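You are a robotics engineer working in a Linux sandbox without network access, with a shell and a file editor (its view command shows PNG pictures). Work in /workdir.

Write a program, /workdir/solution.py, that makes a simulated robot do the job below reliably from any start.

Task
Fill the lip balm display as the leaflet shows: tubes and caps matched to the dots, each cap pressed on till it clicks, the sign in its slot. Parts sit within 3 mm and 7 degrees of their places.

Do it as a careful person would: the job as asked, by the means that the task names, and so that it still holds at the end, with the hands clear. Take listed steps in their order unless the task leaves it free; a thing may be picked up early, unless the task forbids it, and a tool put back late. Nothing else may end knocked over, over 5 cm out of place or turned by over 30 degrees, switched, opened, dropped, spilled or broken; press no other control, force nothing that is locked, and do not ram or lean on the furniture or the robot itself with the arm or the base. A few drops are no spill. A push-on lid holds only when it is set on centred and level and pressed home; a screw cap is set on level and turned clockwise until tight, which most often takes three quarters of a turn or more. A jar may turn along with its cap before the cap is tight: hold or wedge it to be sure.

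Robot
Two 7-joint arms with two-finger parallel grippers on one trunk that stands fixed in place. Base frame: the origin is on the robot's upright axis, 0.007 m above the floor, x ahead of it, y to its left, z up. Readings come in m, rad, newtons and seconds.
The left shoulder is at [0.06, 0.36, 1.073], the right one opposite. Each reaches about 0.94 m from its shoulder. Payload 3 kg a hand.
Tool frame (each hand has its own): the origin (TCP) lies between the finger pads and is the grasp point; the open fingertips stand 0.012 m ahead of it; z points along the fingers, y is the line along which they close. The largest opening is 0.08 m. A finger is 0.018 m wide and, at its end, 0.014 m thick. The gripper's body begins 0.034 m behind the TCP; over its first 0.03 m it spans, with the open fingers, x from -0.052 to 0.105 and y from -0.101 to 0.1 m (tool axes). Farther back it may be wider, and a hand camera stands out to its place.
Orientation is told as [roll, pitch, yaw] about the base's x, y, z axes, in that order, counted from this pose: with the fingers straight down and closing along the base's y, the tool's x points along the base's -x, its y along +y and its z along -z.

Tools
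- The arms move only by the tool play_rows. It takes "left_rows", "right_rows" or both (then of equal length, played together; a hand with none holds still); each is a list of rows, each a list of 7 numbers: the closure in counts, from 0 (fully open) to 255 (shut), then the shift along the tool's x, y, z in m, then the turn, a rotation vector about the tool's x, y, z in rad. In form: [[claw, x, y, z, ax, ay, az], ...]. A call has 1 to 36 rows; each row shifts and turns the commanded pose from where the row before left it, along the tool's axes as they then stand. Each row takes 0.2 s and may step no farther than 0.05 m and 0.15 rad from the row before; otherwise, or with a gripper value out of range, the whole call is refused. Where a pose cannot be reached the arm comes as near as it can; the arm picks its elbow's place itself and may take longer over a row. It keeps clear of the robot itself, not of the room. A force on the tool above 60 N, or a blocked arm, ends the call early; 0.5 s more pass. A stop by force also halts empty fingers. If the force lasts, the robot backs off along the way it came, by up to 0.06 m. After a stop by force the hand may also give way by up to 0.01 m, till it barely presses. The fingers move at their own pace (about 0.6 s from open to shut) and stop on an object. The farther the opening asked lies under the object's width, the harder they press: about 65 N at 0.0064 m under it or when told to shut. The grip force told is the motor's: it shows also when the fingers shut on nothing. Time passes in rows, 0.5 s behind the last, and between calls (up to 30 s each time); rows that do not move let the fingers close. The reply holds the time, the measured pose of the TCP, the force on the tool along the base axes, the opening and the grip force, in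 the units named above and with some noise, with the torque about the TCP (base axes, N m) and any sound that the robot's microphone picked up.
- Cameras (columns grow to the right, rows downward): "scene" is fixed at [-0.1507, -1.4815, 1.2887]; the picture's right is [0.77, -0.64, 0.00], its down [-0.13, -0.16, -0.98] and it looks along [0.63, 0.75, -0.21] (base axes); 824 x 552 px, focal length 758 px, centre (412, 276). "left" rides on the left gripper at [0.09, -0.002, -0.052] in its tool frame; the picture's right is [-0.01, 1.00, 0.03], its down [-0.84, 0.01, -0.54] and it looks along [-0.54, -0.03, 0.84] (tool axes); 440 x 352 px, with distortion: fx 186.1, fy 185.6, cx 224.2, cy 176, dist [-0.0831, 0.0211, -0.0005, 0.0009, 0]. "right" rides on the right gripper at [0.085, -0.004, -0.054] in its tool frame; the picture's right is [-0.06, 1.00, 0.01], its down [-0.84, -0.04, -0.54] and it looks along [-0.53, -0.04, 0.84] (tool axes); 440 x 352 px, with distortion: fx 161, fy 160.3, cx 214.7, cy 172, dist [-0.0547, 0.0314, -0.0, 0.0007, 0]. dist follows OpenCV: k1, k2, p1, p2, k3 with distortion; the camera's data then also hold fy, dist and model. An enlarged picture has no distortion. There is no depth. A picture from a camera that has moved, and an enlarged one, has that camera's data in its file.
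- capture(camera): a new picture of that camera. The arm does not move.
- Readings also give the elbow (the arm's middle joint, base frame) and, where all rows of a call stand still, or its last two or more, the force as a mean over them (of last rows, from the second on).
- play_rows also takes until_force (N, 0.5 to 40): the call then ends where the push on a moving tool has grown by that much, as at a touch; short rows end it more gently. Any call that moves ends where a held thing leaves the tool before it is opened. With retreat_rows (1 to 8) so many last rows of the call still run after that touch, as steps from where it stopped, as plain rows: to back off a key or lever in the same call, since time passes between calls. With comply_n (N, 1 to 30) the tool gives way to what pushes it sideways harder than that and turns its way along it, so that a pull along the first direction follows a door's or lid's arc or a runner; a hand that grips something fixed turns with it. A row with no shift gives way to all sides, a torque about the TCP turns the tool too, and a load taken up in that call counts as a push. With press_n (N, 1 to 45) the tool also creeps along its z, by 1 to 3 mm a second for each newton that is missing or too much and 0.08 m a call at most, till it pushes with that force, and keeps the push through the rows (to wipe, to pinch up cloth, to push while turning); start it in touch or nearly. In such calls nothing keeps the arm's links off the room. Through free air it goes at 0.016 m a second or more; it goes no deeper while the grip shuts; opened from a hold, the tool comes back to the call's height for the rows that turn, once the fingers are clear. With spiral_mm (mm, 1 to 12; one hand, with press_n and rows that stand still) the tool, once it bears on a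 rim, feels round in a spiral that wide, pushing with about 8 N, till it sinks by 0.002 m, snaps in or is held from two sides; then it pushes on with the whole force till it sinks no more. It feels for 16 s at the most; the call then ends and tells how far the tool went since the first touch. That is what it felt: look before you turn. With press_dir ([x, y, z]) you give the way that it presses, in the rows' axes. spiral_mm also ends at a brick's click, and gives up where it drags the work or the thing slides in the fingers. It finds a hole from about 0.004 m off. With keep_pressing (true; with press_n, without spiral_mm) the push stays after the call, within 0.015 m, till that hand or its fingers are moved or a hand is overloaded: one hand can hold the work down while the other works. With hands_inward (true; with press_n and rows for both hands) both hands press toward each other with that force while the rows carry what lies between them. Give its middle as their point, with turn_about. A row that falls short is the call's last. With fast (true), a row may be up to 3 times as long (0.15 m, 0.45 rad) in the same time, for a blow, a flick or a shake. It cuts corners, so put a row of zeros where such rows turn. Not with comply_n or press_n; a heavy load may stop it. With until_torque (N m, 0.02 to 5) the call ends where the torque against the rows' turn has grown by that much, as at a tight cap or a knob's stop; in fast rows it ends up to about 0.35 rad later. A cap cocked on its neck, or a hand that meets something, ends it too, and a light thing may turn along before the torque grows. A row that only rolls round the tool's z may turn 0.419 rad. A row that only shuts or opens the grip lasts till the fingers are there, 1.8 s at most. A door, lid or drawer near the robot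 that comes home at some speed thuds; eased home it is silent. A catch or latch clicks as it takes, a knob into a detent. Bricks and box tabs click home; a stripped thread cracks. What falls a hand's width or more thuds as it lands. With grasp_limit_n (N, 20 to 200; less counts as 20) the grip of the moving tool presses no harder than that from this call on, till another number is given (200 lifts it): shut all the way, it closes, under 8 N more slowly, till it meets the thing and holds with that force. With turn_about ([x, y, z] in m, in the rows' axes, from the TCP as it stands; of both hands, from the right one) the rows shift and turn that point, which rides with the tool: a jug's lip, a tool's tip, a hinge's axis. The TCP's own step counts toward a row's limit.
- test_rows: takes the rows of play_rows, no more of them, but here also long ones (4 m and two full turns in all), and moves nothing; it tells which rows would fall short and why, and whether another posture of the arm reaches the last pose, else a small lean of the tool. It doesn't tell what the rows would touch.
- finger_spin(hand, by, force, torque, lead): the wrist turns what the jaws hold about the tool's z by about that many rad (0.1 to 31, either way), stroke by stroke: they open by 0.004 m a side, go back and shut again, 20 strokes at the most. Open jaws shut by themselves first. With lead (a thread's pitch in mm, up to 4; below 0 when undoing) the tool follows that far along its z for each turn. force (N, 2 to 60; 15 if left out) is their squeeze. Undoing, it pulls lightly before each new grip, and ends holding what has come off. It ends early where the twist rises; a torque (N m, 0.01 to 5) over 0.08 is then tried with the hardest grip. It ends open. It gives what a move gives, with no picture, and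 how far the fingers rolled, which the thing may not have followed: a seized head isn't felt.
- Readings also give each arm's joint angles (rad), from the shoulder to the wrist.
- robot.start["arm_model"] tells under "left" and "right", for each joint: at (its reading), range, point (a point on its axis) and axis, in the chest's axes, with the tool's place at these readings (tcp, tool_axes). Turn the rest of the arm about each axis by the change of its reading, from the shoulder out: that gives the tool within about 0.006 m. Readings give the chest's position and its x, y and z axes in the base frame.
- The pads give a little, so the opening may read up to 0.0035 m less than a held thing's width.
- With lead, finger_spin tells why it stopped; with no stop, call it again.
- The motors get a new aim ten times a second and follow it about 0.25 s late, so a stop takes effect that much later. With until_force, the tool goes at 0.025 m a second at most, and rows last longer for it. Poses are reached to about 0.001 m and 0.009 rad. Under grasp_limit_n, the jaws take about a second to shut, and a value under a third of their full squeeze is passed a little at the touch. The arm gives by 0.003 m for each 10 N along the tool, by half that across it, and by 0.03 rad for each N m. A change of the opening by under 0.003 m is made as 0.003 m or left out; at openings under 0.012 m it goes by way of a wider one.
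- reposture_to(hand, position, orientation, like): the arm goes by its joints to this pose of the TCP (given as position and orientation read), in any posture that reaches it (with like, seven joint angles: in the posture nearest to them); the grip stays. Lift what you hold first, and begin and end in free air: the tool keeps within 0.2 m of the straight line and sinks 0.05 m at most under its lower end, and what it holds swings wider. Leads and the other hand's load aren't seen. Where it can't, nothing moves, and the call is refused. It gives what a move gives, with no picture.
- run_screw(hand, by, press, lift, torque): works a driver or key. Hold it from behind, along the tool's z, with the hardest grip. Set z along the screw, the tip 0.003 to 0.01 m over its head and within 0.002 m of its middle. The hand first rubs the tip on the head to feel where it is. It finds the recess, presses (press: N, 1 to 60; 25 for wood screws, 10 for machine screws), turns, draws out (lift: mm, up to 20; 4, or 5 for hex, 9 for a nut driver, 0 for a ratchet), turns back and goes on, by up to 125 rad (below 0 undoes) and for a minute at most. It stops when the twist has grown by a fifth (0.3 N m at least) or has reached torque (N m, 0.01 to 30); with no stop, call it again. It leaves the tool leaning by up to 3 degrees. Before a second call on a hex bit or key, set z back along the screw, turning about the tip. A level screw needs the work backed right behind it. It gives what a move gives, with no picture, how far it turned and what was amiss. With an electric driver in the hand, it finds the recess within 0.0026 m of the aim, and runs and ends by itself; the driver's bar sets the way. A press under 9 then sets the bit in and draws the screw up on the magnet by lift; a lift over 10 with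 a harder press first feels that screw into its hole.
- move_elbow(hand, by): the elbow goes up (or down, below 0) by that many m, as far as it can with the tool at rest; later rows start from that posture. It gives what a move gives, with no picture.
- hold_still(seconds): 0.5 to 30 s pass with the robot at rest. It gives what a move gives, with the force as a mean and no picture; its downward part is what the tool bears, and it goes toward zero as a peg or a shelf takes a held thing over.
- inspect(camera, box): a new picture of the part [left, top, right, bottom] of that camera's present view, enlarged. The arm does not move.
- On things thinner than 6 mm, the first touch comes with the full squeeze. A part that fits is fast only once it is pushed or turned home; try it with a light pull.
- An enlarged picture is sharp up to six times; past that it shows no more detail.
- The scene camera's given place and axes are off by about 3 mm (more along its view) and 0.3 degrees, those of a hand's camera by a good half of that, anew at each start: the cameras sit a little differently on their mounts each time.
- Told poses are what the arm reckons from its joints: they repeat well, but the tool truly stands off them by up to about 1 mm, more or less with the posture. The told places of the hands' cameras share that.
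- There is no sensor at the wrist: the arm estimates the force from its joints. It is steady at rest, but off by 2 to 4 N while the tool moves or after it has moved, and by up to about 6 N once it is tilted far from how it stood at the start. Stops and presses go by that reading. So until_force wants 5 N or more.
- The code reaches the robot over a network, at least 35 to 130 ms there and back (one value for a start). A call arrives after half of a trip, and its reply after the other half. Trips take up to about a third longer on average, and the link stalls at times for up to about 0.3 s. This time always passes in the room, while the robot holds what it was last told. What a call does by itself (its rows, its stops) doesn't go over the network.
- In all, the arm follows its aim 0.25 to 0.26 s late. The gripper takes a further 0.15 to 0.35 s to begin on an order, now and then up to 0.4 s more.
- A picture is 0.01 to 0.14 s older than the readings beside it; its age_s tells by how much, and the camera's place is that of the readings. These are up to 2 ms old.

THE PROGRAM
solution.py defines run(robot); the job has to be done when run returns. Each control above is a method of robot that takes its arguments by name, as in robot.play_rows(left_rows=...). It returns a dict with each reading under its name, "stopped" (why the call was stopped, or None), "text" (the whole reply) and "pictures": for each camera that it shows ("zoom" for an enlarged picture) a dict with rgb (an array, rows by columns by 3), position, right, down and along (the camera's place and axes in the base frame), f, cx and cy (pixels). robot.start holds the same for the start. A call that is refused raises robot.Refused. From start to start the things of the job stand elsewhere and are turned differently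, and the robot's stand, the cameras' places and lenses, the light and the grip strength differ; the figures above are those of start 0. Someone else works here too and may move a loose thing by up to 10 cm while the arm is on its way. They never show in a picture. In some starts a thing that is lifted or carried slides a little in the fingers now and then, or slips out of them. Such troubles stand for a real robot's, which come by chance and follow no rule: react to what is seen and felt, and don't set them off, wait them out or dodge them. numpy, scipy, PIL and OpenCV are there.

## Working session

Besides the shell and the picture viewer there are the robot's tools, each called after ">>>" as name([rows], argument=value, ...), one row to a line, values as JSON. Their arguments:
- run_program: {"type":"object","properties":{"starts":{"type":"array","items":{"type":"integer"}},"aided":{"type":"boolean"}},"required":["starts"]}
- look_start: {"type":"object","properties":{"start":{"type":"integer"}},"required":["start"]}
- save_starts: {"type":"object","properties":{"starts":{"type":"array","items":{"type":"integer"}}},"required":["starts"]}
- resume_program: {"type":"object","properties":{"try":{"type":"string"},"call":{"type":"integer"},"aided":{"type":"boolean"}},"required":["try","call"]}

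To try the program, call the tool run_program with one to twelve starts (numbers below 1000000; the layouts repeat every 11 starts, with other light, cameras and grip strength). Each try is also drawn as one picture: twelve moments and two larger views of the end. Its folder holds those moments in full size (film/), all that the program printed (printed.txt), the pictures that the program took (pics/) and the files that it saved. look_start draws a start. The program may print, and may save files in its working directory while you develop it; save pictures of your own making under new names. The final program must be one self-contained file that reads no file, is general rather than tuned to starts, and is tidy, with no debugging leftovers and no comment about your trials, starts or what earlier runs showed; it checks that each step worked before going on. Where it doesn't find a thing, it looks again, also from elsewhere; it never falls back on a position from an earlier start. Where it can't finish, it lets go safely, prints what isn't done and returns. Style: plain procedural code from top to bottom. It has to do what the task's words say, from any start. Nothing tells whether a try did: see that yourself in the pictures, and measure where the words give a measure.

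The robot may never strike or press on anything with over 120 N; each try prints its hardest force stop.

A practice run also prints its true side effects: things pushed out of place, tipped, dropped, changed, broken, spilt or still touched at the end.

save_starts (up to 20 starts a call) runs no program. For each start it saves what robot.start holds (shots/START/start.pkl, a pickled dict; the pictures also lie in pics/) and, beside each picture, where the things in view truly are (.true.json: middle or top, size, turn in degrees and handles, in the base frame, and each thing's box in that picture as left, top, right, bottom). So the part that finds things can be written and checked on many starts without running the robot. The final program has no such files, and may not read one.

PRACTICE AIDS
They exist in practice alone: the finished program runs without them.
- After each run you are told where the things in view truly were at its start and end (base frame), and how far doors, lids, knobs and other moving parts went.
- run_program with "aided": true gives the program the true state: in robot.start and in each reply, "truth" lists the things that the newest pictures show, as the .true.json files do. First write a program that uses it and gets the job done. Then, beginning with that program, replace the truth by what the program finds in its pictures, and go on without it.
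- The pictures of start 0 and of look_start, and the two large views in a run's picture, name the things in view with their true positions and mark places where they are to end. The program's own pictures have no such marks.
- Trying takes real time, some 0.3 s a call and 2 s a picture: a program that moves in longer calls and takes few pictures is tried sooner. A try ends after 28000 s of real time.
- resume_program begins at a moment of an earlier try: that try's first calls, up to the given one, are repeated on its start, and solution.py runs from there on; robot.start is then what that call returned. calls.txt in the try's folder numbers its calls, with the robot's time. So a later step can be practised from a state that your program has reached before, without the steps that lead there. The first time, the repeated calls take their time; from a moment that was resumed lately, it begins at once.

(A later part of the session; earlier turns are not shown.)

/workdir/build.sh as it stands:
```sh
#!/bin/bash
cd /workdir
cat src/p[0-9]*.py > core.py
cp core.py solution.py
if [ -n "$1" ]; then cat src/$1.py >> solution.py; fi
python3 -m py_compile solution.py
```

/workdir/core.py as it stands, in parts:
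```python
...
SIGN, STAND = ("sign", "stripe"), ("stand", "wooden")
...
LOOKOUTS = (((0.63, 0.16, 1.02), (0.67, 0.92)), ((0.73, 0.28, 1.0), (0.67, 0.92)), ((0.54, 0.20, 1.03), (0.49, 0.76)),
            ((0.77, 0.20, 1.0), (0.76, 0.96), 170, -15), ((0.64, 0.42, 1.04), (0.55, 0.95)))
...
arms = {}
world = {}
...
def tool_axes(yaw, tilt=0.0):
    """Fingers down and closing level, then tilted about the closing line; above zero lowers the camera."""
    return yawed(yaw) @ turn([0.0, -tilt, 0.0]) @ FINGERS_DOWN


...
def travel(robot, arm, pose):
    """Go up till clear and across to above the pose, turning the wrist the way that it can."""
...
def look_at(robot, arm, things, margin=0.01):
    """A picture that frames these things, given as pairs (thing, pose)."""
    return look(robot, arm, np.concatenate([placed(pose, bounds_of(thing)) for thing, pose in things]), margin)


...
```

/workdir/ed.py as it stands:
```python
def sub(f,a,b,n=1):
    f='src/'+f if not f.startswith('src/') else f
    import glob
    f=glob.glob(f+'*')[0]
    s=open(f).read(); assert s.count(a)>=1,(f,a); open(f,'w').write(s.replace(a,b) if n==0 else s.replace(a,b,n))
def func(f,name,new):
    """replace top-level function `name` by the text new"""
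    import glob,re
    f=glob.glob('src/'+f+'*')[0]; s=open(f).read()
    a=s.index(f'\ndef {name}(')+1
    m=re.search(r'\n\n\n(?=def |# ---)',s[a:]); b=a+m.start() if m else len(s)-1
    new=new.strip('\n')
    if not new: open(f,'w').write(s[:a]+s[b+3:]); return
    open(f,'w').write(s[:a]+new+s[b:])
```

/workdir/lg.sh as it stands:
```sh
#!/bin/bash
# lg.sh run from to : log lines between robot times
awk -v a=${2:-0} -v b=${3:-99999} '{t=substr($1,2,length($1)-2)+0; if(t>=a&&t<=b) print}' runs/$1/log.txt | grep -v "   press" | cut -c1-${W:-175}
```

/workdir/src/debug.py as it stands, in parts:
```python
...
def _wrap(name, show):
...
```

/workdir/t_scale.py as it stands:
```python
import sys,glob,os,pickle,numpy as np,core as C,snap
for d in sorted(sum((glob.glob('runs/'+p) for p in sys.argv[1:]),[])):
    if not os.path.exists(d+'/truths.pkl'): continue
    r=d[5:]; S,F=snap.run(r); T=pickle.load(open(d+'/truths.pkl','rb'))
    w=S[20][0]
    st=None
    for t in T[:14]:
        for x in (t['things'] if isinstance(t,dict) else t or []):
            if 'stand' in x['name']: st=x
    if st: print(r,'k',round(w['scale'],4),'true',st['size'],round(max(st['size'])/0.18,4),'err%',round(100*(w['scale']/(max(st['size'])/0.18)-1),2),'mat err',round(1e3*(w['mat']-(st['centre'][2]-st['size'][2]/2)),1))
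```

```bash
cd /workdir && python3 - <<'EOF'
from ed import func
import glob
f=[g for g in glob.glob('src/p[0-9]*.py') if 'def views_of_stand' in open(g).read()][0]
func(f[4:],'views_of_stand','''
def views_of_stand(robot, views):
    """If one of these views shows the stand, a picture of it from either side."""
    pose, pair = next((guess[0] for guess in map(guess_stand, views) if guess), None), []
    if pose:
        aside = np.clip(pose[0][1], -0.15, 0.15)
        for arm in sorted(arms.values(), key=lambda each: -each["side"] * aside):
            travel(robot, arm, (np.multiply(LOOKOUTS[0][0], (1, arm["side"], 1)) + (0, aside, 0), tool_axes(0)))
            pair.append(look_at(robot, arm, [(STAND, pose)], 0.03))
    return pair
''')
EOF
cat >> src/debug.py <<'EOF'
_wrap('views_of_stand', lambda r, robot, views: f'{len(r)}')
_wrap('measure_kit', lambda r, views: f"{r} {world['offset'] * 1e3}")
EOF
./build.sh debug; awk 'length>120' core.py; df -h /workdir | tail -1
```

```text
/dev/vda        252G  5.4G   76G   7% /
```

>>> run_program(starts=[91,92,93,94,95,96,97,98,99,100,101,69], aided=true)

```text
start 91: the program ran to its end; ended at 752 s after 497 calls; force stops 0; side effects: none; picture: runs/053_start91/film.png
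truly, at the start (base frame, m): lip balm display stand middle [0.766, 0.146, 0.768], turned -104.0 degrees; open lip balm tube middle [0.812, 0.296, 0.77], turned -9.0 degrees; open lip balm tube middle [0.797, 0.347, 0.77], turned -14.0 degrees; open lip balm tube middle [0.758, 0.278, 0.77], turned -57.0 degrees; open lip balm tube middle [0.796, 0.375, 0.77], turned 63.0 degrees; open lip balm tube middle [0.716, 0.386, 0.77], turned -31.0 degrees; open lip balm tube middle [0.73, 0.329, 0.77], turned 132.0 degrees; open lip balm tube middle [0.793, 0.423, 0.77], turned -102.0 degrees; header sign middle [0.866, -0.1, 0.781], turned 105.0 degrees; lip balm cap middle [0.749, -0.086, 0.75], turned -110.0 degrees; lip balm cap middle [0.838, -0.077, 0.75], turned 151.0 degrees; lip balm cap middle [0.827, -0.111, 0.75], turned -169.0 degrees; lip balm cap middle [0.825, -0.032, 0.75], turned -74.0 degrees; lip balm cap middle [0.755, -0.155, 0.75], turned 165.0 degrees; lip balm cap middle [0.83, -0.149, 0.75], turned 38.0 degrees; lip balm cap middle [0.742, -0.056, 0.75], turned 103.0 degrees
truly, at the end (base frame, m): lip balm display stand middle [0.766, 0.146, 0.768], turned -104.0 degrees; open lip balm tube middle [0.79, 0.203, 0.795], turned 1.0 degrees; open lip balm tube middle [0.78, 0.163, 0.795], turned 4.0 degrees; open lip balm tube middle [0.771, 0.124, 0.795], turned -67.0 degrees; open lip balm tube middle [0.761, 0.085, 0.795], turned 43.0 degrees; open lip balm tube middle [0.746, 0.193, 0.781], turned -1.0 degrees; open lip balm tube middle [0.736, 0.153, 0.781], turned -168.0 degrees; open lip balm tube middle [0.727, 0.114, 0.781], turned -52.0 degrees; header sign middle [0.81, 0.135, 0.819], turned 76.0 degrees; lip balm cap middle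 [0.79, 0.203, 0.821], turned -45.0 degrees; lip balm cap middle [0.78, 0.163, 0.821], turned 130.0 degrees; lip balm cap middle [0.771, 0.124, 0.821], turned -169.0 degrees; lip balm cap middle [0.761, 0.085, 0.821], turned -62.0 degrees; lip balm cap middle [0.746, 0.193, 0.807], turned 175.0 degrees; lip balm cap middle [0.736, 0.153, 0.807], turned 40.0 degrees; lip balm cap middle [0.727, 0.114, 0.807], turned 154.0 degrees
[140] Trouble: the red cap is no longer between the fingers
[488] Trouble: the purple cap is not under the hand
[752] The display is filled.

start 92: the program ran to its end; ended at 635 s after 454 calls; force stops 0; side effects: none; picture: runs/053_start92/film.png
truly, at the start (base frame, m): lip balm display stand middle [0.789, -0.06, 0.768], turned -88.0 degrees; open lip balm tube middle [0.775, 0.137, 0.77], turned 13.0 degrees; open lip balm tube middle [0.836, 0.194, 0.77], turned -87.0 degrees; open lip balm tube middle [0.835, 0.127, 0.77], turned 104.0 degrees; open lip balm tube middle [0.791, 0.223, 0.77], turned 121.0 degrees; open lip balm tube middle [0.826, 0.099, 0.77], turned -141.0 degrees; open lip balm tube middle [0.846, 0.242, 0.77], turned 126.0 degrees; open lip balm tube middle [0.747, 0.11, 0.77], turned 33.0 degrees; header sign middle [0.851, -0.303, 0.781], turned 84.0 degrees; lip balm cap middle [0.784, -0.277, 0.75], turned 54.0 degrees; lip balm cap middle [0.774, -0.344, 0.75], turned -77.0 degrees; lip balm cap middle [0.73, -0.301, 0.75], turned -96.0 degrees; lip balm cap middle [0.737, -0.223, 0.75], turned -64.0 degrees; lip balm cap middle [0.724, -0.357, 0.75], turned 82.0 degrees; lip balm cap middle [0.783, -0.385, 0.75], turned 115.0 degrees; lip balm cap middle [0.807, -0.226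, 0.75], turned 74.0 degrees
truly, at the end (base frame, m): lip balm display stand middle [0.789, -0.06, 0.768], turned -88.0 degrees; open lip balm tube middle [0.796, 0.002, 0.795], turned -17.0 degrees; open lip balm tube middle [0.796, -0.038, 0.795], turned -147.0 degrees; open lip balm tube middle [0.799, -0.079, 0.795], turned 134.0 degrees; open lip balm tube middle [0.801, -0.12, 0.795], turned 141.0 degrees; open lip balm tube middle [0.826, 0.099, 0.77], turned -141.0 degrees; open lip balm tube middle [0.846, 0.242, 0.77], turned 126.0 degrees; open lip balm tube middle [0.747, 0.11, 0.77], turned 33.0 degrees; header sign middle [0.851, -0.303, 0.781], turned 84.0 degrees; lip balm cap middle [0.796, 0.002, 0.821], turned 88.0 degrees; lip balm cap middle [0.848, -0.397, 0.75], turned -70.0 degrees; lip balm cap middle [0.799, -0.079, 0.821], turned -96.0 degrees; lip balm cap middle [0.801, -0.12, 0.821], turned -65.0 degrees; lip balm cap middle [0.724, -0.357, 0.75], turned 82.0 degrees; lip balm cap middle [0.783, -0.385, 0.75], turned 115.0 degrees; lip balm cap middle [0.807, -0.226, 0.75], turned 74.0 degrees
[208] Trouble: the orange cap is not under the hand
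[316] Trouble: the hand met something on its way down to the orange cap
[350] Trouble: the hand met something on its way down to the orange cap
[384] Trouble: the hand met something on its way down to the orange cap
[420] Trouble: the hand met something on its way down to the orange cap
[454] Trouble: the hand met something on its way down to the orange cap
[490] Trouble: the hand met something on its way down to the orange cap
[527] Trouble: the hand met something on its way down to the orange cap
[563] Trouble: the hand met something on its way down to the orange cap
[599] Trouble: the hand met something on its way down to the orange cap
[632] Trouble: the hand met something on its way down to the orange cap
[635] Not done: orange cap, blue tube, purple tube, pink tube, blue cap, purple cap, pink cap, sign

start 93: the program ran to its end; ended at 667 s after 431 calls; force stops 0; side effects: none; picture: runs/053_start93/film.png
truly, at the start (base frame, m): lip balm display stand middle [0.806, 0.038, 0.778], turned -108.0 degrees; open lip balm tube middle [0.803, 0.224, 0.781], turned 100.0 degrees; open lip balm tube middle [0.753, 0.185, 0.781], turned -32.0 degrees; open lip balm tube middle [0.806, 0.336, 0.781], turned 117.0 degrees; open lip balm tube middle [0.823, 0.18, 0.781], turned 97.0 degrees; open lip balm tube middle [0.744, 0.255, 0.781], turned 178.0 degrees; open lip balm tube middle [0.826, 0.277, 0.781], turned -143.0 degrees; open lip balm tube middle [0.765, 0.303, 0.781], turned -157.0 degrees; header sign middle [0.865, -0.219, 0.792], turned 90.0 degrees; lip balm cap middle [0.793, -0.163, 0.76], turned -117.0 degrees; lip balm cap middle [0.821, -0.142, 0.76], turned 30.0 degrees; lip balm cap middle [0.801, -0.25, 0.76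], turned -165.0 degrees; lip balm cap middle [0.746, -0.15, 0.76], turned -77.0 degrees; lip balm cap middle [0.727, -0.203, 0.76], turned -132.0 degrees; lip balm cap middle [0.82, -0.297, 0.76], turned 11.0 degrees; lip balm cap middle [0.756, -0.264, 0.76], turned -61.0 degrees
truly, at the end (base frame, m): lip balm display stand middle [0.807, 0.039, 0.778], turned -108.0 degrees; open lip balm tube middle [0.836, 0.094, 0.806], turned 99.0 degrees; open lip balm tube middle [0.823, 0.054, 0.806], turned -131.0 degrees; open lip balm tube middle [0.81, 0.017, 0.806], turned -163.0 degrees; open lip balm tube middle [0.797, -0.023, 0.806], turned 46.0 degrees; open lip balm tube middle [0.79, 0.087, 0.792], turned -142.0 degrees; open lip balm tube middle [0.778, 0.049, 0.792], turned -83.0 degrees; open lip balm tube middle [0.765, 0.01, 0.792], turned -97.0 degrees; header sign middle [0.851, 0.024, 0.83], turned 72.0 degrees; lip balm cap middle [0.836, 0.094, 0.832], turned -13.0 degrees; lip balm cap middle [0.823, 0.054, 0.832], turned 120.0 degrees; lip balm cap middle [0.81, 0.017, 0.832], turned -155.0 degrees; lip balm cap middle [0.797, -0.023, 0.832], turned -105.0 degrees; lip balm cap middle [0.79, 0.087, 0.818], turned -172.0 degrees; lip balm cap middle [0.778, 0.049, 0.818], turned -39.0 degrees; lip balm cap middle [0.765, 0.01, 0.818], turned -91.0 degrees
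[667] The display is filled.

start 94: the program ran to its end; ended at 740 s after 466 calls; force stops 0; side effects: none; picture: runs/053_start94/film.png
truly, at the start (base frame, m): lip balm display stand middle [0.785, 0.104, 0.767], turned -103.0 degrees; open lip balm tube middle [0.808, 0.308, 0.77], turned -42.0 degrees; open lip balm tube middle [0.805, 0.412, 0.77], turned 148.0 degrees; open lip balm tube middle [0.729, 0.369, 0.77], turned 146.0 degrees; open lip balm tube middle [0.801, 0.278, 0.77], turned -171.0 degrees; open lip balm tube middle [0.73, 0.318, 0.77], turned -125.0 degrees; open lip balm tube middle [0.734, 0.42, 0.77], turned -43.0 degrees; open lip balm tube middle [0.775, 0.385, 0.77], turned 174.0 degrees; header sign middle [0.887, -0.112, 0.781], turned 93.0 degrees; lip balm cap middle [0.825, -0.069, 0.748], turned -64.0 degrees; lip balm cap middle [0.753, -0.18, 0.748], turned -54.0 degrees; lip balm cap middle [0.779, -0.103, 0.748], turned 154.0 degrees; lip balm cap middle [0.803, -0.04, 0.748], turned 104.0 degrees; lip balm cap middle [0.751, -0.061, 0.748], turned 144.0 degrees; lip balm cap middle [0.812, -0.178, 0.748], turned -101.0 degrees; lip balm cap middle [0.806, -0.125, 0.748], turned -167.0 degrees
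truly, at the end (base frame, m): lip balm display stand middle [0.785, 0.104, 0.767], turned -103.0 degrees; open lip balm tube middle [0.809, 0.164, 0.796], turned 18.0 degrees; open lip balm tube middle [0.799, 0.122, 0.796], turned 80.0 degrees; open lip balm tube middle [0.789, 0.081, 0.796], turned 97.0 degrees; open lip balm tube middle [0.78, 0.041, 0.796], turned 179.0 degrees; open lip balm tube middle [0.763, 0.153, 0.781], turned 95.0 degrees; open lip balm tube middle [0.753, 0.112, 0.781], turned 7.0 degrees; open lip balm tube middle [0.744, 0.071, 0.781], turned -126.0 degrees; header sign middle [0.83, 0.093, 0.821], turned 77.0 degrees; lip balm cap middle [0.809, 0.164, 0.823], turned 54.0 degrees; lip balm cap middle [0.799, 0.122, 0.823], turned -49.0 degrees; lip balm cap middle [0.789, 0.081, 0.823], turned -165.0 degrees; lip balm cap middle [0.78, 0.041, 0.823], turned 126.0 degrees; lip balm cap middle [0.763, 0.153, 0.808], turned 125.0 degrees; lip balm cap middle [0.753, 0.112, 0.808], turned -132.0 degrees; lip balm cap middle [0.744, 0.071, 0.808], turned 173.0 degrees
[155] Trouble: the orange cap is not under the hand
[740] The display is filled.

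start 95: the program ran to its end; ended at 650 s after 428 calls; force stops 0; side effects: none; picture: runs/053_start95/film.png
truly, at the start (base frame, m): lip balm display stand middle [0.779, -0.002, 0.771], turned -77.0 degrees; open lip balm tube middle [0.77, 0.301, 0.773], turned 19.0 degrees; open lip balm tube middle [0.832, 0.223, 0.773], turned 135.0 degrees; open lip balm tube middle [0.816, 0.263, 0.773], turned -124.0 degrees; open lip balm tube middle [0.769, 0.25, 0.773], turned -51.0 degrees; open lip balm tube middle [0.763, 0.222, 0.773], turned 151.0 degrees; open lip balm tube middle [0.83, 0.172, 0.773], turned 88.0 degrees; open lip balm tube middle [0.817, 0.306, 0.773], turned 150.0 degrees; header sign middle [0.881, -0.231, 0.785], turned 88.0 degrees; lip balm cap middle [0.725, -0.225, 0.752], turned -6.0 degrees; lip balm cap middle [0.723, -0.276, 0.752], turned -68.0 degrees; lip balm cap middle [0.75, -0.15, 0.752], turned -78.0 degrees; lip balm cap middle [0.796, -0.292, 0.752], turned 21.0 degrees; lip balm cap middle [0.813, -0.269, 0.752], turned 102.0 degrees; lip balm cap middle [0.806, -0.15, 0.752], turned -61.0 degrees; lip balm cap middle [0.8, -0.19, 0.752], turned -128.0 degrees
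truly, at the end (base frame, m): lip balm display stand middle [0.779, -0.002, 0.771], turned -77.0 degrees; open lip balm tube middle [0.774, 0.063, 0.8], turned 48.0 degrees; open lip balm tube middle [0.784, 0.021, 0.8], turned 155.0 degrees; open lip balm tube middle [0.794, -0.022, 0.8], turned -65.0 degrees; open lip balm tube middle [0.804, -0.063, 0.8], turned 8.0 degrees; open lip balm tube middle [0.737, 0.032, 0.785], turned 41.0 degrees; open lip balm tube middle [0.747, -0.01, 0.785], turned 78.0 degrees; open lip balm tube middle [0.756, -0.052, 0.785], turned 110.0 degrees; header sign middle [0.825, 0.007, 0.825], turned 103.0 degrees; lip balm cap middle [0.774, 0.063, 0.827], turned -4.0 degrees; lip balm cap middle [0.784, 0.021, 0.827], turned -58.0 degrees; lip balm cap middle [0.794, -0.022, 0.827], turned -88.0 degrees; lip balm cap middle [0.804, -0.063, 0.827], turned 31.0 degrees; lip balm cap middle [0.737, 0.032, 0.812], turned 84.0 degrees; lip balm cap middle [0.747, -0.01, 0.812], turned -160.0 degrees; lip balm cap middle [0.756, -0.052, 0.812], turned -108.0 degrees
[408] Trouble: the blue cap is not under the hand
[650] The display is filled.

start 96: the program ran to its end; ended at 658 s after 425 calls; force stops 0; side effects: none; picture: runs/053_start96/film.png
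truly, at the start (base frame, m): lip balm display stand middle [0.806, 0.076, 0.766], turned -69.0 degrees; open lip balm tube middle [0.74, 0.222, 0.769], turned -2.0 degrees; open lip balm tube middle [0.805, 0.33, 0.769], turned -77.0 degrees; open lip balm tube middle [0.769, 0.251, 0.769], turned 163.0 degrees; open lip balm tube middle [0.813, 0.268, 0.769], turned 147.0 degrees; open lip balm tube middle [0.8, 0.209, 0.769], turned 143.0 degrees; open lip balm tube middle [0.82, 0.298, 0.769], turned -81.0 degrees; open lip balm tube middle [0.778, 0.302, 0.769], turned -102.0 degrees; header sign middle [0.904, -0.166, 0.78], turned 93.0 degrees; lip balm cap middle [0.761, -0.209, 0.748], turned 176.0 degrees; lip balm cap middle [0.819, -0.113, 0.748], turned 91.0 degrees; lip balm cap middle [0.837, -0.269, 0.748], turned 179.0 degrees; lip balm cap middle [0.802, -0.195, 0.748], turned -119.0 degrees; lip balm cap middle [0.75, -0.17, 0.748], turned -117.0 degrees; lip balm cap middle [0.823, -0.169, 0.748], turned -154.0 degrees; lip balm cap middle [0.754, -0.133, 0.748], turned 101.0 degrees
truly, at the end (base frame, m): lip balm display stand middle [0.806, 0.076, 0.766], turned -69.0 degrees; open lip balm tube middle [0.793, 0.136, 0.794], turned 98.0 degrees; open lip balm tube middle [0.808, 0.098, 0.794], turned -7.0 degrees; open lip balm tube middle [0.822, 0.06, 0.794], turned 133.0 degrees; open lip balm tube middle [0.837, 0.022, 0.794], turned -153.0 degrees; open lip balm tube middle [0.762, 0.103, 0.78], turned 46.0 degrees; open lip balm tube middle [0.777, 0.066, 0.78], turned -60.0 degrees; open lip balm tube middle [0.791, 0.027, 0.78], turned -166.0 degrees; header sign middle [0.848, 0.092, 0.818], turned 111.0 degrees; lip balm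 cap middle [0.793, 0.136, 0.819], turned -114.0 degrees; lip balm cap middle [0.808, 0.098, 0.819], turned -158.0 degrees; lip balm cap middle [0.822, 0.06, 0.819], turned -128.0 degrees; lip balm cap middle [0.837, 0.022, 0.819], turned -148.0 degrees; lip balm cap middle [0.762, 0.103, 0.806], turned -157.0 degrees; lip balm cap middle [0.777, 0.066, 0.806], turned -134.0 degrees; lip balm cap middle [0.791, 0.027, 0.806], turned 102.0 degrees
[658] The display is filled.

start 97: the program ran to its end; ended at 673 s after 458 calls; force stops 0; side effects: none; picture: runs/053_start97/film.png
truly, at the start (base frame, m): lip balm display stand middle [0.779, -0.052, 0.782], turned -107.0 degrees; open lip balm tube middle [0.823, 0.117, 0.785], turned 73.0 degrees; open lip balm tube middle [0.763, 0.122, 0.785], turned 154.0 degrees; open lip balm tube middle [0.835, 0.266, 0.785], turned 154.0 degrees; open lip balm tube middle [0.813, 0.24, 0.785], turned -121.0 degrees; open lip balm tube middle [0.767, 0.267, 0.785], turned 63.0 degrees; open lip balm tube middle [0.767, 0.196, 0.785], turned -86.0 degrees; open lip balm tube middle [0.839, 0.15, 0.785], turned -178.0 degrees; header sign middle [0.838, -0.284, 0.796], turned 80.0 degrees; lip balm cap middle [0.707, -0.257, 0.763], turned -56.0 degrees; lip balm cap middle [0.796, -0.34, 0.763], turned -27.0 degrees; lip balm cap middle [0.727, -0.3, 0.763], turned -110.0 degrees; lip balm cap middle [0.777, -0.196, 0.763], turned -134.0 degrees; lip balm cap middle [0.798, -0.259, 0.763], turned 153.0 degrees; lip balm cap middle [0.766, -0.301, 0.763], turned 96.0 degrees; lip balm cap middle [0.722, -0.204, 0.763], turned -75.0 degrees
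truly, at the end (base frame, m): lip balm display stand middle [0.779, -0.052, 0.782], turned -107.0 degrees; open lip balm tube middle [0.807, 0.006, 0.811], turned 70.0 degrees; open lip balm tube middle [0.794, -0.035, 0.811], turned 154.0 degrees; open lip balm tube middle [0.782, -0.075, 0.811], turned 125.0 degrees; open lip balm tube middle [0.77, -0.116, 0.811], turned -134.0 degrees; open lip balm tube middle [0.76, -0.002, 0.796], turned 93.0 degrees; open lip balm tube middle [0.748, -0.043, 0.796], turned -16.0 degrees; open lip balm tube middle [0.736, -0.083, 0.796], turned -128.0 degrees; header sign middle [0.823, -0.064, 0.836], turned 74.0 degrees; lip balm cap middle [0.807, 0.006, 0.837], turned -96.0 degrees; lip balm cap middle [0.794, -0.035, 0.837], turned 23.0 degrees; lip balm cap middle [0.782, -0.075, 0.837], turned -48.0 degrees; lip balm cap middle [0.77, -0.116, 0.837], turned -13.0 degrees; lip balm cap middle [0.76, -0.002, 0.823], turned 148.0 degrees; lip balm cap middle [0.748, -0.043, 0.823], turned 86.0 degrees; lip balm cap middle [0.736, -0.083, 0.823], turned -115.0 degrees
[40] Trouble: the red tube is no longer between the fingers
[203] Trouble: the red cap is no longer between the fingers
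[673] The display is filled.

start 98: the program ran to its end; ended at 585 s after 383 calls; force stops 0; side effects: none; picture: runs/053_start98/film.png
truly, at the start (base frame, m): lip balm display stand middle [0.777, 0.019, 0.777], turned -93.0 degrees; open lip balm tube middle [0.769, 0.311, 0.779], turned -154.0 degrees; open lip balm tube middle [0.834, 0.335, 0.779], turned 172.0 degrees; open lip balm tube middle [0.822, 0.212, 0.779], turned 94.0 degrees; open lip balm tube middle [0.747, 0.257, 0.779], turned -43.0 degrees; open lip balm tube middle [0.744, 0.222, 0.779], turned -17.0 degrees; open lip balm tube middle [0.831, 0.26, 0.779], turned -1.0 degrees; open lip balm tube middle [0.806, 0.181, 0.779], turned -158.0 degrees; header sign middle [0.897, -0.224, 0.791], turned 91.0 degrees; lip balm cap middle [0.802, -0.211, 0.757], turned 132.0 degrees; lip balm cap middle [0.738, -0.256, 0.757], turned -71.0 degrees; lip balm cap middle [0.802, -0.267, 0.757], turned 45.0 degrees; lip balm cap middle [0.733, -0.165, 0.757], turned 13.0 degrees; lip balm cap middle [0.808, -0.296, 0.757], turned 85.0 degrees; lip balm cap middle [0.801, -0.166, 0.757], turned -36.0 degrees; lip balm cap middle [0.747, -0.214, 0.757], turned -36.0 degrees
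truly, at the end (base frame, m): lip balm display stand middle [0.777, 0.019, 0.777], turned -93.0 degrees; open lip balm tube middle [0.79, 0.084, 0.806], turned -124.0 degrees; open lip balm tube middle [0.788, 0.041, 0.806], turned 172.0 degrees; open lip balm tube middle [0.785, -0.003, 0.806], turned 134.0 degrees; open lip balm tube middle [0.784, -0.046, 0.806], turned -33.0 degrees; open lip balm tube middle [0.745, 0.065, 0.791], turned -137.0 degrees; open lip balm tube middle [0.743, 0.021, 0.791], turned 69.0 degrees; open lip balm tube middle [0.741, -0.023, 0.791], turned 162.0 degrees; header sign middle [0.825, 0.018, 0.832], turned 87.0 degrees; lip balm cap middle [0.79, 0.084, 0.834], turned 120.0 degrees; lip balm cap middle [0.788, 0.041, 0.834], turned -66.0 degrees; lip balm cap middle [0.785, -0.003, 0.834], turned 159.0 degrees; lip balm cap middle [0.784, -0.046, 0.834], turned -6.0 degrees; lip balm cap middle [0.745, 0.065, 0.819], turned 71.0 degrees; lip balm cap middle [0.743, 0.021, 0.819], turned -45.0 degrees; lip balm cap middle [0.741, -0.023, 0.819], turned -66.0 degrees
[585] The display is filled.

start 99: the program ran to its end; ended at 572 s after 383 calls; force stops 0; side effects: none; picture: runs/053_start99/film.png
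truly, at the start (base frame, m): lip balm display stand middle [0.767, -0.03, 0.771], turned -112.0 degrees; open lip balm tube middle [0.774, 0.243, 0.773], turned -137.0 degrees; open lip balm tube middle [0.762, 0.142, 0.773], turned -21.0 degrees; open lip balm tube middle [0.752, 0.208, 0.773], turned -92.0 degrees; open lip balm tube middle [0.822, 0.182, 0.773], turned -41.0 degrees; open lip balm tube middle [0.851, 0.199, 0.773], turned 37.0 degrees; open lip balm tube middle [0.821, 0.138, 0.773], turned 179.0 degrees; open lip balm tube middle [0.846, 0.289, 0.773], turned -151.0 degrees; header sign middle [0.831, -0.288, 0.785], turned 85.0 degrees; lip balm cap middle [0.778, -0.326, 0.752], turned -119.0 degrees; lip balm cap middle [0.763, -0.206, 0.752], turned -35.0 degrees; lip balm cap middle [0.713, -0.217, 0.752], turned 14.0 degrees; lip balm cap middle [0.74, -0.354, 0.752], turned -17.0 degrees; lip balm cap middle [0.777, -0.243, 0.752], turned 148.0 degrees; lip balm cap middle [0.698, -0.308, 0.752], turned -150.0 degrees; lip balm cap middle [0.693, -0.27, 0.752], turned -51.0 degrees
truly, at the end (base frame, m): lip balm display stand middle [0.767, -0.03, 0.771], turned -112.0 degrees; open lip balm tube middle [0.8, 0.026, 0.8], turned -87.0 degrees; open lip balm tube middle [0.784, -0.013, 0.8], turned 59.0 degrees; open lip balm tube middle [0.768, -0.053, 0.8], turned -100.0 degrees; open lip balm tube middle [0.751, -0.093, 0.8], turned -169.0 degrees; open lip balm tube middle [0.752, 0.023, 0.785], turned 27.0 degrees; open lip balm tube middle [0.737, -0.017, 0.785], turned -121.0 degrees; open lip balm tube middle [0.72, -0.056, 0.785], turned -101.0 degrees; header sign middle [0.809, -0.047, 0.825], turned 68.0 degrees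; lip balm cap middle [0.8, 0.026, 0.827], turned -119.0 degrees; lip balm cap middle [0.784, -0.013, 0.827], turned 65.0 degrees; lip balm cap middle [0.768, -0.053, 0.827], turned 24.0 degrees; lip balm cap middle [0.751, -0.093, 0.827], turned 2.0 degrees; lip balm cap middle [0.752, 0.023, 0.812], turned 158.0 degrees; lip balm cap middle [0.737, -0.017, 0.812], turned 163.0 degrees; lip balm cap middle [0.72, -0.056, 0.812], turned -91.0 degrees
[572] The display is filled.

start 100: the program ran to its end; ended at 712 s after 458 calls; force stops 0; side effects: none; picture: runs/053_start100/film.png
truly, at the start (base frame, m): lip balm display stand middle [0.787, -0.039, 0.786], turned -98.0 degrees; open lip balm tube middle [0.794, 0.172, 0.789], turned 98.0 degrees; open lip balm tube middle [0.839, 0.158, 0.789], turned -33.0 degrees; open lip balm tube middle [0.757, 0.129, 0.789], turned 79.0 degrees; open lip balm tube middle [0.818, 0.133, 0.789], turned 124.0 degrees; open lip balm tube middle [0.829, 0.277, 0.789], turned -45.0 degrees; open lip balm tube middle [0.846, 0.187, 0.789], turned 54.0 degrees; open lip balm tube middle [0.782, 0.236, 0.789], turned -155.0 degrees; header sign middle [0.872, -0.28, 0.8], turned 86.0 degrees; lip balm cap middle [0.733, -0.292, 0.768], turned -12.0 degrees; lip balm cap middle [0.793, -0.263, 0.768], turned 147.0 degrees; lip balm cap middle [0.815, -0.284, 0.768], turned -39.0 degrees; lip balm cap middle [0.801, -0.331, 0.768], turned -44.0 degrees; lip balm cap middle [0.812, -0.215, 0.768], turned 47.0 degrees; lip balm cap middle [0.741, -0.205, 0.768], turned -52.0 degrees; lip balm cap middle [0.751, -0.338, 0.768], turned 105.0 degrees
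truly, at the end (base frame, m): lip balm display stand middle [0.79, -0.039, 0.786], turned -98.0 degrees; open lip balm tube middle [0.808, 0.021, 0.814], turned 118.0 degrees; open lip balm tube middle [0.802, -0.02, 0.814], turned -142.0 degrees; open lip balm tube middle [0.796, -0.061, 0.814], turned 99.0 degrees; open lip balm tube middle [0.791, -0.103, 0.814], turned 110.0 degrees; open lip balm tube middle [0.764, 0.007, 0.8], turned -5.0 degrees; open lip balm tube middle [0.758, -0.035, 0.8], turned 135.0 degrees; open lip balm tube middle [0.752, -0.076, 0.8], turned 115.0 degrees; header sign middle [0.834, -0.045, 0.839], turned 82.0 degrees; lip balm cap middle [0.808, 0.021, 0.84], turned -32.0 degrees; lip balm cap middle [0.802, -0.02, 0.84], turned -146.0 degrees; lip balm cap middle [0.796, -0.061, 0.84], turned 42.0 degrees; lip balm cap middle [0.791, -0.103, 0.84], turned -22.0 degrees; lip balm cap middle [0.764, 0.007, 0.826], turned 107.0 degrees; lip balm cap middle [0.758, -0.035, 0.826], turned -82.0 degrees; lip balm cap middle [0.752, -0.076, 0.826], turned 87.0 degrees
[136] Trouble: the green tube is no longer between the fingers
[712] The display is filled.

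start 101: the program ran to its end; ended at 693 s after 449 calls; force stops 0; side effects: none; picture: runs/053_start101/film.png
truly, at the start (base frame, m): lip balm display stand middle [0.781, -0.066, 0.779], turned -86.0 degrees; open lip balm tube middle [0.83, 0.206, 0.781], turned 36.0 degrees; open lip balm tube middle [0.777, 0.201, 0.781], turned 22.0 degrees; open lip balm tube middle [0.752, 0.128, 0.781], turned -92.0 degrees; open lip balm tube middle [0.762, 0.245, 0.781], turned 90.0 degrees; open lip balm tube middle [0.836, 0.166, 0.781], turned -56.0 degrees; open lip balm tube middle [0.872, 0.232, 0.781], turned 47.0 degrees; open lip balm tube middle [0.841, 0.094, 0.781], turned 68.0 degrees; header sign middle [0.871, -0.317, 0.793], turned 85.0 degrees; lip balm cap middle [0.804, -0.244, 0.759], turned -143.0 degrees; lip balm cap middle [0.784, -0.379, 0.759], turned 60.0 degrees; lip balm cap middle [0.734, -0.291, 0.759], turned 77.0 degrees; lip balm cap middle [0.789, -0.289, 0.759], turned 2.0 degrees; lip balm cap middle [0.762, -0.337, 0.759], turned 62.0 degrees; lip balm cap middle [0.76, -0.252, 0.759], turned 116.0 degrees; lip balm cap middle [0.813, -0.33, 0.759], turned -159.0 degrees
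truly, at the end (base frame, m): lip balm display stand middle [0.781, -0.066, 0.779], turned -86.0 degrees; open lip balm tube middle [0.787, 0.001, 0.808], turned -24.0 degrees; open lip balm tube middle [0.79, -0.043, 0.808], turned 32.0 degrees; open lip balm tube middle [0.793, -0.086, 0.808], turned -92.0 degrees; open lip balm tube middle [0.795, -0.13, 0.808], turned 38.0 degrees; open lip balm tube middle [0.745, -0.024, 0.793], turned -26.0 degrees; open lip balm tube middle [0.748, -0.068, 0.793], turned 37.0 degrees; open lip balm tube middle [0.751, -0.112, 0.793], turned 148.0 degrees; header sign middle [0.829, -0.062, 0.834], turned 94.0 degrees; lip balm cap middle [0.787, 0.001, 0.836], turned 86.0 degrees; lip balm cap middle [0.79, -0.043, 0.836], turned 134.0 degrees; lip balm cap middle [0.793, -0.086, 0.836], turned 97.0 degrees; lip balm cap middle [0.795, -0.13, 0.836], turned 72.0 degrees; lip balm cap middle [0.745, -0.024, 0.821], turned 46.0 degrees; lip balm cap middle [0.748, -0.068, 0.821], turned 105.0 degrees; lip balm cap middle [0.751, -0.112, 0.821], turned -140.0 degrees
[477] Trouble: the blue cap is not under the hand
[693] The display is filled.

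start 69: the program ran to its end; ended at 715 s after 461 calls; force stops 0; side effects: none; picture: runs/053_start69/film.png
truly, at the start (base frame, m): lip balm display stand middle [0.766, 0.146, 0.768], turned -104.0 degrees; open lip balm tube middle [0.812, 0.296, 0.77], turned -9.0 degrees; open lip balm tube middle [0.797, 0.347, 0.77], turned -14.0 degrees; open lip balm tube middle [0.758, 0.278, 0.77], turned -57.0 degrees; open lip balm tube middle [0.796, 0.375, 0.77], turned 63.0 degrees; open lip balm tube middle [0.716, 0.385, 0.77], turned -31.0 degrees; open lip balm tube middle [0.73, 0.328, 0.77], turned 132.0 degrees; open lip balm tube middle [0.793, 0.423, 0.77], turned -102.0 degrees; header sign middle [0.866, -0.101, 0.781], turned 105.0 degrees; lip balm cap middle [0.749, -0.086, 0.75], turned -110.0 degrees; lip balm cap middle [0.838, -0.078, 0.75], turned 151.0 degrees; lip balm cap middle [0.827, -0.112, 0.75], turned -169.0 degrees; lip balm cap middle [0.825, -0.033, 0.75], turned -74.0 degrees; lip balm cap middle [0.755, -0.155, 0.75], turned 165.0 degrees; lip balm cap middle [0.83, -0.15, 0.75], turned 38.0 degrees; lip balm cap middle [0.742, -0.056, 0.75], turned 103.0 degrees
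truly, at the end (base frame, m): lip balm display stand middle [0.774, 0.146, 0.768], turned -103.0 degrees; open lip balm tube middle [0.797, 0.203, 0.795], turned 12.0 degrees; open lip balm tube middle [0.787, 0.164, 0.795], turned 7.0 degrees; open lip balm tube middle [0.778, 0.124, 0.795], turned -67.0 degrees; open lip balm tube middle [0.769, 0.085, 0.795], turned 44.0 degrees; open lip balm tube middle [0.752, 0.193, 0.781], turned 0.0 degrees; open lip balm tube middle [0.743, 0.153, 0.781], turned -161.0 degrees; open lip balm tube middle [0.734, 0.113, 0.781], turned -52.0 degrees; header sign middle [0.817, 0.137, 0.819], turned 77.0 degrees; lip balm cap middle [0.797, 0.203, 0.822], turned -119.0 degrees; lip balm cap middle [0.787, 0.164, 0.821], turned 131.0 degrees; lip balm cap middle [0.778, 0.124, 0.821], turned -144.0 degrees; lip balm cap middle [0.769, 0.085, 0.821], turned -64.0 degrees; lip balm cap middle [0.752, 0.193, 0.807], turned -135.0 degrees; lip balm cap middle [0.743, 0.153, 0.807], turned 8.0 degrees; lip balm cap middle [0.734, 0.113, 0.807], turned 153.0 degrees
[325] Trouble: the orange cap is not under the hand
[715] The display is filled.
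```

```bash
cd /workdir; grep -E "measure_kit|views_of_stand" runs/053_start{91,69}/log.txt | cut -c1-160; python3 t_scale.py '053_start69' '053_start91'; ./lg.sh 053_start92 285 640 | grep -v find_things | cut -c1-190 | head -60; grep "approach>lower" runs/053_start92/moves.txt | tail -10 | cut -c1-260
```

```text
runs/053_start91/log.txt:[15] measure_kit #13 True [0.29 0.97 0.78]
runs/053_start69/log.txt:[16] measure_kit #13 True [-0.26  0.12 -0.21]
053_start69 k 0.9225 true [0.166, 0.111, 0.054] 0.9222 err% 0.03 mat err 0.5
053_start91 k 0.9215 true [0.166, 0.111, 0.054] 0.9222 err% -0.08 mat err -0.4
[287] measure_in_hand #66 True in_hand=[ 1.51 -0.07 16.22] ang=-4.9 err=[-0.41 -1.33 -0.  ] true tilt=0 mine=0.1
[289] measure_in_hand #68 True in_hand=[ 1.96 -0.03 15.92] ang=-4.9 err=[-0.58 -0.62  0.16] true tilt=0 mine=0.1
[291] line_up #68 off=[0.6  0.49 3.63] vs seat=[-0.68 -1.02  0.74] right p=[ 799.7 -121.2  845.7] spin=60 tilt=5 stretch=0.677
[293] push_in #68 True off=[  1.02   0.65 -13.74] F=[-0.6 -0.1  4.4]
[296] plan_press #68 ('cap', 'green') cost=0.1 right p=[ 799.49 -121.18  842.57] spin=60 tilt=0 stretch=0.690
[297] confirm_seated #69 ('cap', 'green') [-0.05 -0.37  1.76] [-0.14 -0.11]
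[305]    REPLY ['heard: snap']
[306] press_cap #69 ('cap', 'green') ok
[306] plan_part #69 ('cap', 'orange') seat cost=29.3 right p=[ 844.8  -396.63  756.79] spin=30 tilt=25 stretch=0.650
[306] plan_part #69 ('cap', 'orange') mat cost=34.6 right p=[ 844.8  -396.63  756.79] spin=30 tilt=25 stretch=0.650
[316] Trouble: the hand met something on its way down to the orange cap
[331] find_clutter #83 101
[331] survey #83 mat=0.7410 k=0.9219 stand=[787.1  -59.13 740.9 ] 2.4 loose=8 lying=[] errors=[(('sign', 'stripe'), 3.9)]
[331] plan_part #83 ('cap', 'orange') seat cost=39.4 right p=[ 842.04 -398.39  756.33] spin=30 tilt=10 stretch=0.678
[331] plan_part #83 ('cap', 'orange') mat cost=42.4 right p=[ 842.04 -398.39  756.33] spin=30 tilt=10 stretch=0.678
[350] Trouble: the hand met something on its way down to the orange cap
[366] find_clutter #97 104
[366] survey #97 mat=0.7410 k=0.9219 stand=[787.04 -59.1  740.86] 2.4 loose=8 lying=[] errors=[(('sign', 'stripe'), 4.1)]
[366] plan_part #97 ('cap', 'orange') seat cost=50.9 right p=[ 844.59 -396.56  757.2 ] spin=30 tilt=25 stretch=0.650
[366] plan_part #97 ('cap', 'orange') mat cost=54.5 right p=[ 841.73 -398.21  756.6 ] spin=30 tilt=10 stretch=0.677
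[384] Trouble: the hand met something on its way down to the orange cap
[402] find_clutter #111 106
[402] survey #111 mat=0.7410 k=0.9219 stand=[786.9  -59.19 740.95] 2.3 loose=8 lying=[] errors=[(('sign', 'stripe'), 4.1)]
[402] plan_part #111 ('cap', 'orange') seat cost=61.2 right p=[ 841.71 -398.14  756.28] spin=30 tilt=10 stretch=0.677
[402] plan_part #111 ('cap', 'orange') mat cost=64.2 right p=[ 841.71 -398.14  756.28] spin=30 tilt=10 stretch=0.677
[420] Trouble: the hand met something on its way down to the orange cap
[437] find_clutter #125 103
[437] survey #125 mat=0.7410 k=0.9219 stand=[787.02 -59.26 741.25] 2.3 loose=8 lying=[] errors=[(('sign', 'stripe'), 4.0), (('tube', 'purple'), 3.1)]
[437] plan_part #125 ('cap', 'orange') seat cost=71.1 right p=[ 841.1  -398.56  757.26] spin=30 tilt=25 stretch=0.647
[437] plan_part #125 ('cap', 'orange') mat cost=74.9 right p=[ 841.84 -398.13  756.66] spin=30 tilt=10 stretch=0.677
[454] Trouble: the hand met something on its way down to the orange cap
[471] find_clutter #139 103
[471] survey #139 mat=0.7410 k=0.9219 stand=[786.95 -59.41 741.14] 2.3 loose=8 lying=[] errors=[(('sign', 'stripe'), 4.0)]
[471] plan_part #139 ('cap', 'orange') seat cost=82.0 right p=[ 840.51 -397.76  757.39] spin=20 tilt=25 stretch=0.641
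[471] plan_part #139 ('cap', 'orange') mat cost=87.1 right p=[ 841.65 -398.22  756.79] spin=30 tilt=10 stretch=0.677
[490] Trouble: the hand met something on its way down to the orange cap
[509] find_clutter #153 102
[509] survey #153 mat=0.7410 k=0.9219 stand=[787.17 -59.09 740.84] 2.3 loose=8 lying=[] errors=[(('sign', 'stripe'), 4.0), (('tube', 'purple'), 3.0)]
[509] plan_part #153 ('cap', 'orange') seat cost=92.1 right p=[ 844.71 -396.71  757.31] spin=40 tilt=25 stretch=0.657
[509] plan_part #153 ('cap', 'orange') mat cost=95.6 right p=[ 841.7  -398.15  756.7 ] spin=30 tilt=10 stretch=0.677
[527] Trouble: the hand met something on its way down to the orange cap
[531] is_wound_up #155 right [-1.22  0.05  1.1   2.12 -0.05  0.99 -0.09]
[546] find_clutter #167 100
[546] survey #167 mat=0.7410 k=0.9219 stand=[786.77 -59.24 741.16] 2.4 loose=8 lying=[] errors=[(('sign', 'stripe'), 4.2)]
[546] plan_part #167 ('cap', 'orange') seat cost=98.7 right p=[ 840.29 -397.61  757.37] spin=20 tilt=25 stretch=0.641
[546] plan_part #167 ('cap', 'orange') mat cost=102.6 right p=[ 841.43 -398.07  756.76] spin=30 tilt=10 stretch=0.677
[563] Trouble: the hand met something on its way down to the orange cap
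[581] find_clutter #181 103
[581] survey #181 mat=0.7410 k=0.9219 stand=[786.84 -59.18 740.99] 2.4 loose=8 lying=[] errors=[(('sign', 'stripe'), 3.9)]
[581] plan_part #181 ('cap', 'orange') seat cost=112.5 right p=[ 841.74 -398.09  756.39] spin=30 tilt=10 stretch=0.677
[581] plan_part #181 ('cap', 'orange') mat cost=115.5 right p=[ 841.74 -398.09  756.39] spin=30 tilt=10 stretch=0.677
[599] Trouble: the hand met something on its way down to the orange cap
[614] find_clutter #195 102
[614] survey #195 mat=0.7410 k=0.9219 stand=[787.04 -59.   740.91] 2.4 loose=8 lying=[] errors=[(('sign', 'stripe'), 3.8)]
[614] plan_part #195 ('cap', 'orange') seat cost=126.3 right p=[ 842.13 -398.75  755.76] spin=30 tilt=15 stretch=0.667
[614] plan_part #195 ('cap', 'orange') mat cost=129.3 right p=[ 842.13 -398.75  755.76] spin=30 tilt=15 stretch=0.667
[632] Trouble: the hand met something on its way down to the orange cap
[635] Not done: orange cap, blue tube, purple tube, pink tube, blue cap, purple cap, pink cap, sign
[635] real 807 cpu 64 pictures 198
[315.7] pick_part>approach>lower_till_touch r at=[ 844.5 -398.2  764. ] miss=[-1.1  -0.7   6.55] [0.  0.2 0.1] F=[-0.4 -0.1  2. ] T=[-0.02 -0.07  0.02] w=23.0 g=0.0 q=[-0.24  1.06  0.22  1.36  0.2   0.39 -0.85] ["right joints allow a turn about the tool's z of
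[350.3] pick_part>approach>lower_till_touch r at=[ 842.6 -399.8  764.4] miss=[0.1  0.1  7.41] [ 0.1  0.1 -0.2] F=[0.1 0.7 1.1] T=[ 0.09  0.07 -0.03] w=23.0 g=0.0 q=[-0.19  1.12  0.18  1.16 -0.09  0.73 -0.58] ["right joints allow a turn about the tool's z of: [
[384.4] pick_part>approach>lower_till_touch r at=[ 845.1 -397.7  764.5] miss=[-0.2   0.3   7.18] [-0.   0.2 -0.2] F=[-1.2 -0.5  2.5] T=[ 0.03 -0.11 -0.02] w=23.0 g=0.1 q=[-0.35  1.1   0.36  1.36 -0.08  0.39 -0.68] ["right joints allow a turn about the tool's z
[419.9] pick_part>approach>lower_till_touch r at=[ 842.4 -398.6  764.3] miss=[-0.5   0.2   7.16] [ 0.2  0.3 -0. ] F=[-2.5 -0.8  2.5] T=[ 0.21 -0.04  0.17] w=23.0 g=0.0 q=[-0.31  1.16  0.38  1.15 -0.34  0.76 -0.47] ["right joints allow a turn about the tool's z
[454.3] pick_part>approach>lower_till_touch r at=[ 841.7 -400.   762.5] miss=[ 0.06 -0.07  5.17] [-0.   0.1 -0.2] F=[-2.5  0.2  1.5] T=[ 0.11 -0.28 -0.01] w=23.5 g=0.7 q=[-0.48  1.15  0.51  1.37 -0.38  0.4  -0.52] ["right joints allow a turn about the tool's z
[489.7] pick_part>approach>lower_till_touch r at=[ 840.8 -399.9  763.2] miss=[-0.1  -1.6   6.03] [ 0.4 -0.2 -0.1] F=[-1.6 -1.   1.5] T=[ 0.13 -0.1  -0.05] w=22.5 g=0.1 q=[-0.5   1.15  0.52  1.39 -0.58  0.35 -0.18] ["right joints allow a turn about the tool's z
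[527.1] pick_part>approach>lower_till_touch r at=[ 844.9 -397.9  762.3] miss=[-0.1   0.    4.93] [ 0.   0.1 -0.2] F=[-1.8 -0.8  2.2] T=[ 0.12 -0.17 -0.03] w=23.0 g=0.3 q=[-0.62  1.28  0.75  1.28 -0.64  0.56 -0.6 ] ["right joints allow a turn about the tool's z
[563.4] pick_part>approach>lower_till_touch r at=[ 841.7 -399.5  763.7] miss=[0.   0.2  6.45] [0.1 0.2 0.2] F=[-1.9  0.2  2.2] T=[ 0.02 -0.22  0.06] w=23.0 g=0.1 q=[-0.36  1.08  0.35  1.41 -0.24  0.32 -0.38] ["right joints allow a turn about the tool's z of: [
[598.7] pick_part>approach>lower_till_touch r at=[ 843.3 -399.6  764.5] miss=[ 0.77 -0.01  7.4 ] [-0.2  0.2  0.3] F=[-0.4  0.3  0.3] T=[ 0.12  0.02 -0.09] w=23.0 g=0.1 q=[-0.35  1.18  0.44  1.14 -0.42  0.78 -0.43] ["right joints allow a turn about the tool's z
[631.9] pick_part>approach>lower_till_touch r at=[ 842.2 -400.1  763.8] miss=[ 0.15 -0.4   7.11] [-0.2  0.3  0.1] F=[-0.3 -0.3  2.9] T=[ 0.02 -0.24  0.03] w=23.5 g=0.1 q=[-0.43  1.17  0.52  1.23 -0.5   0.66 -0.41] ["right joints allow a turn about the tool's z
```

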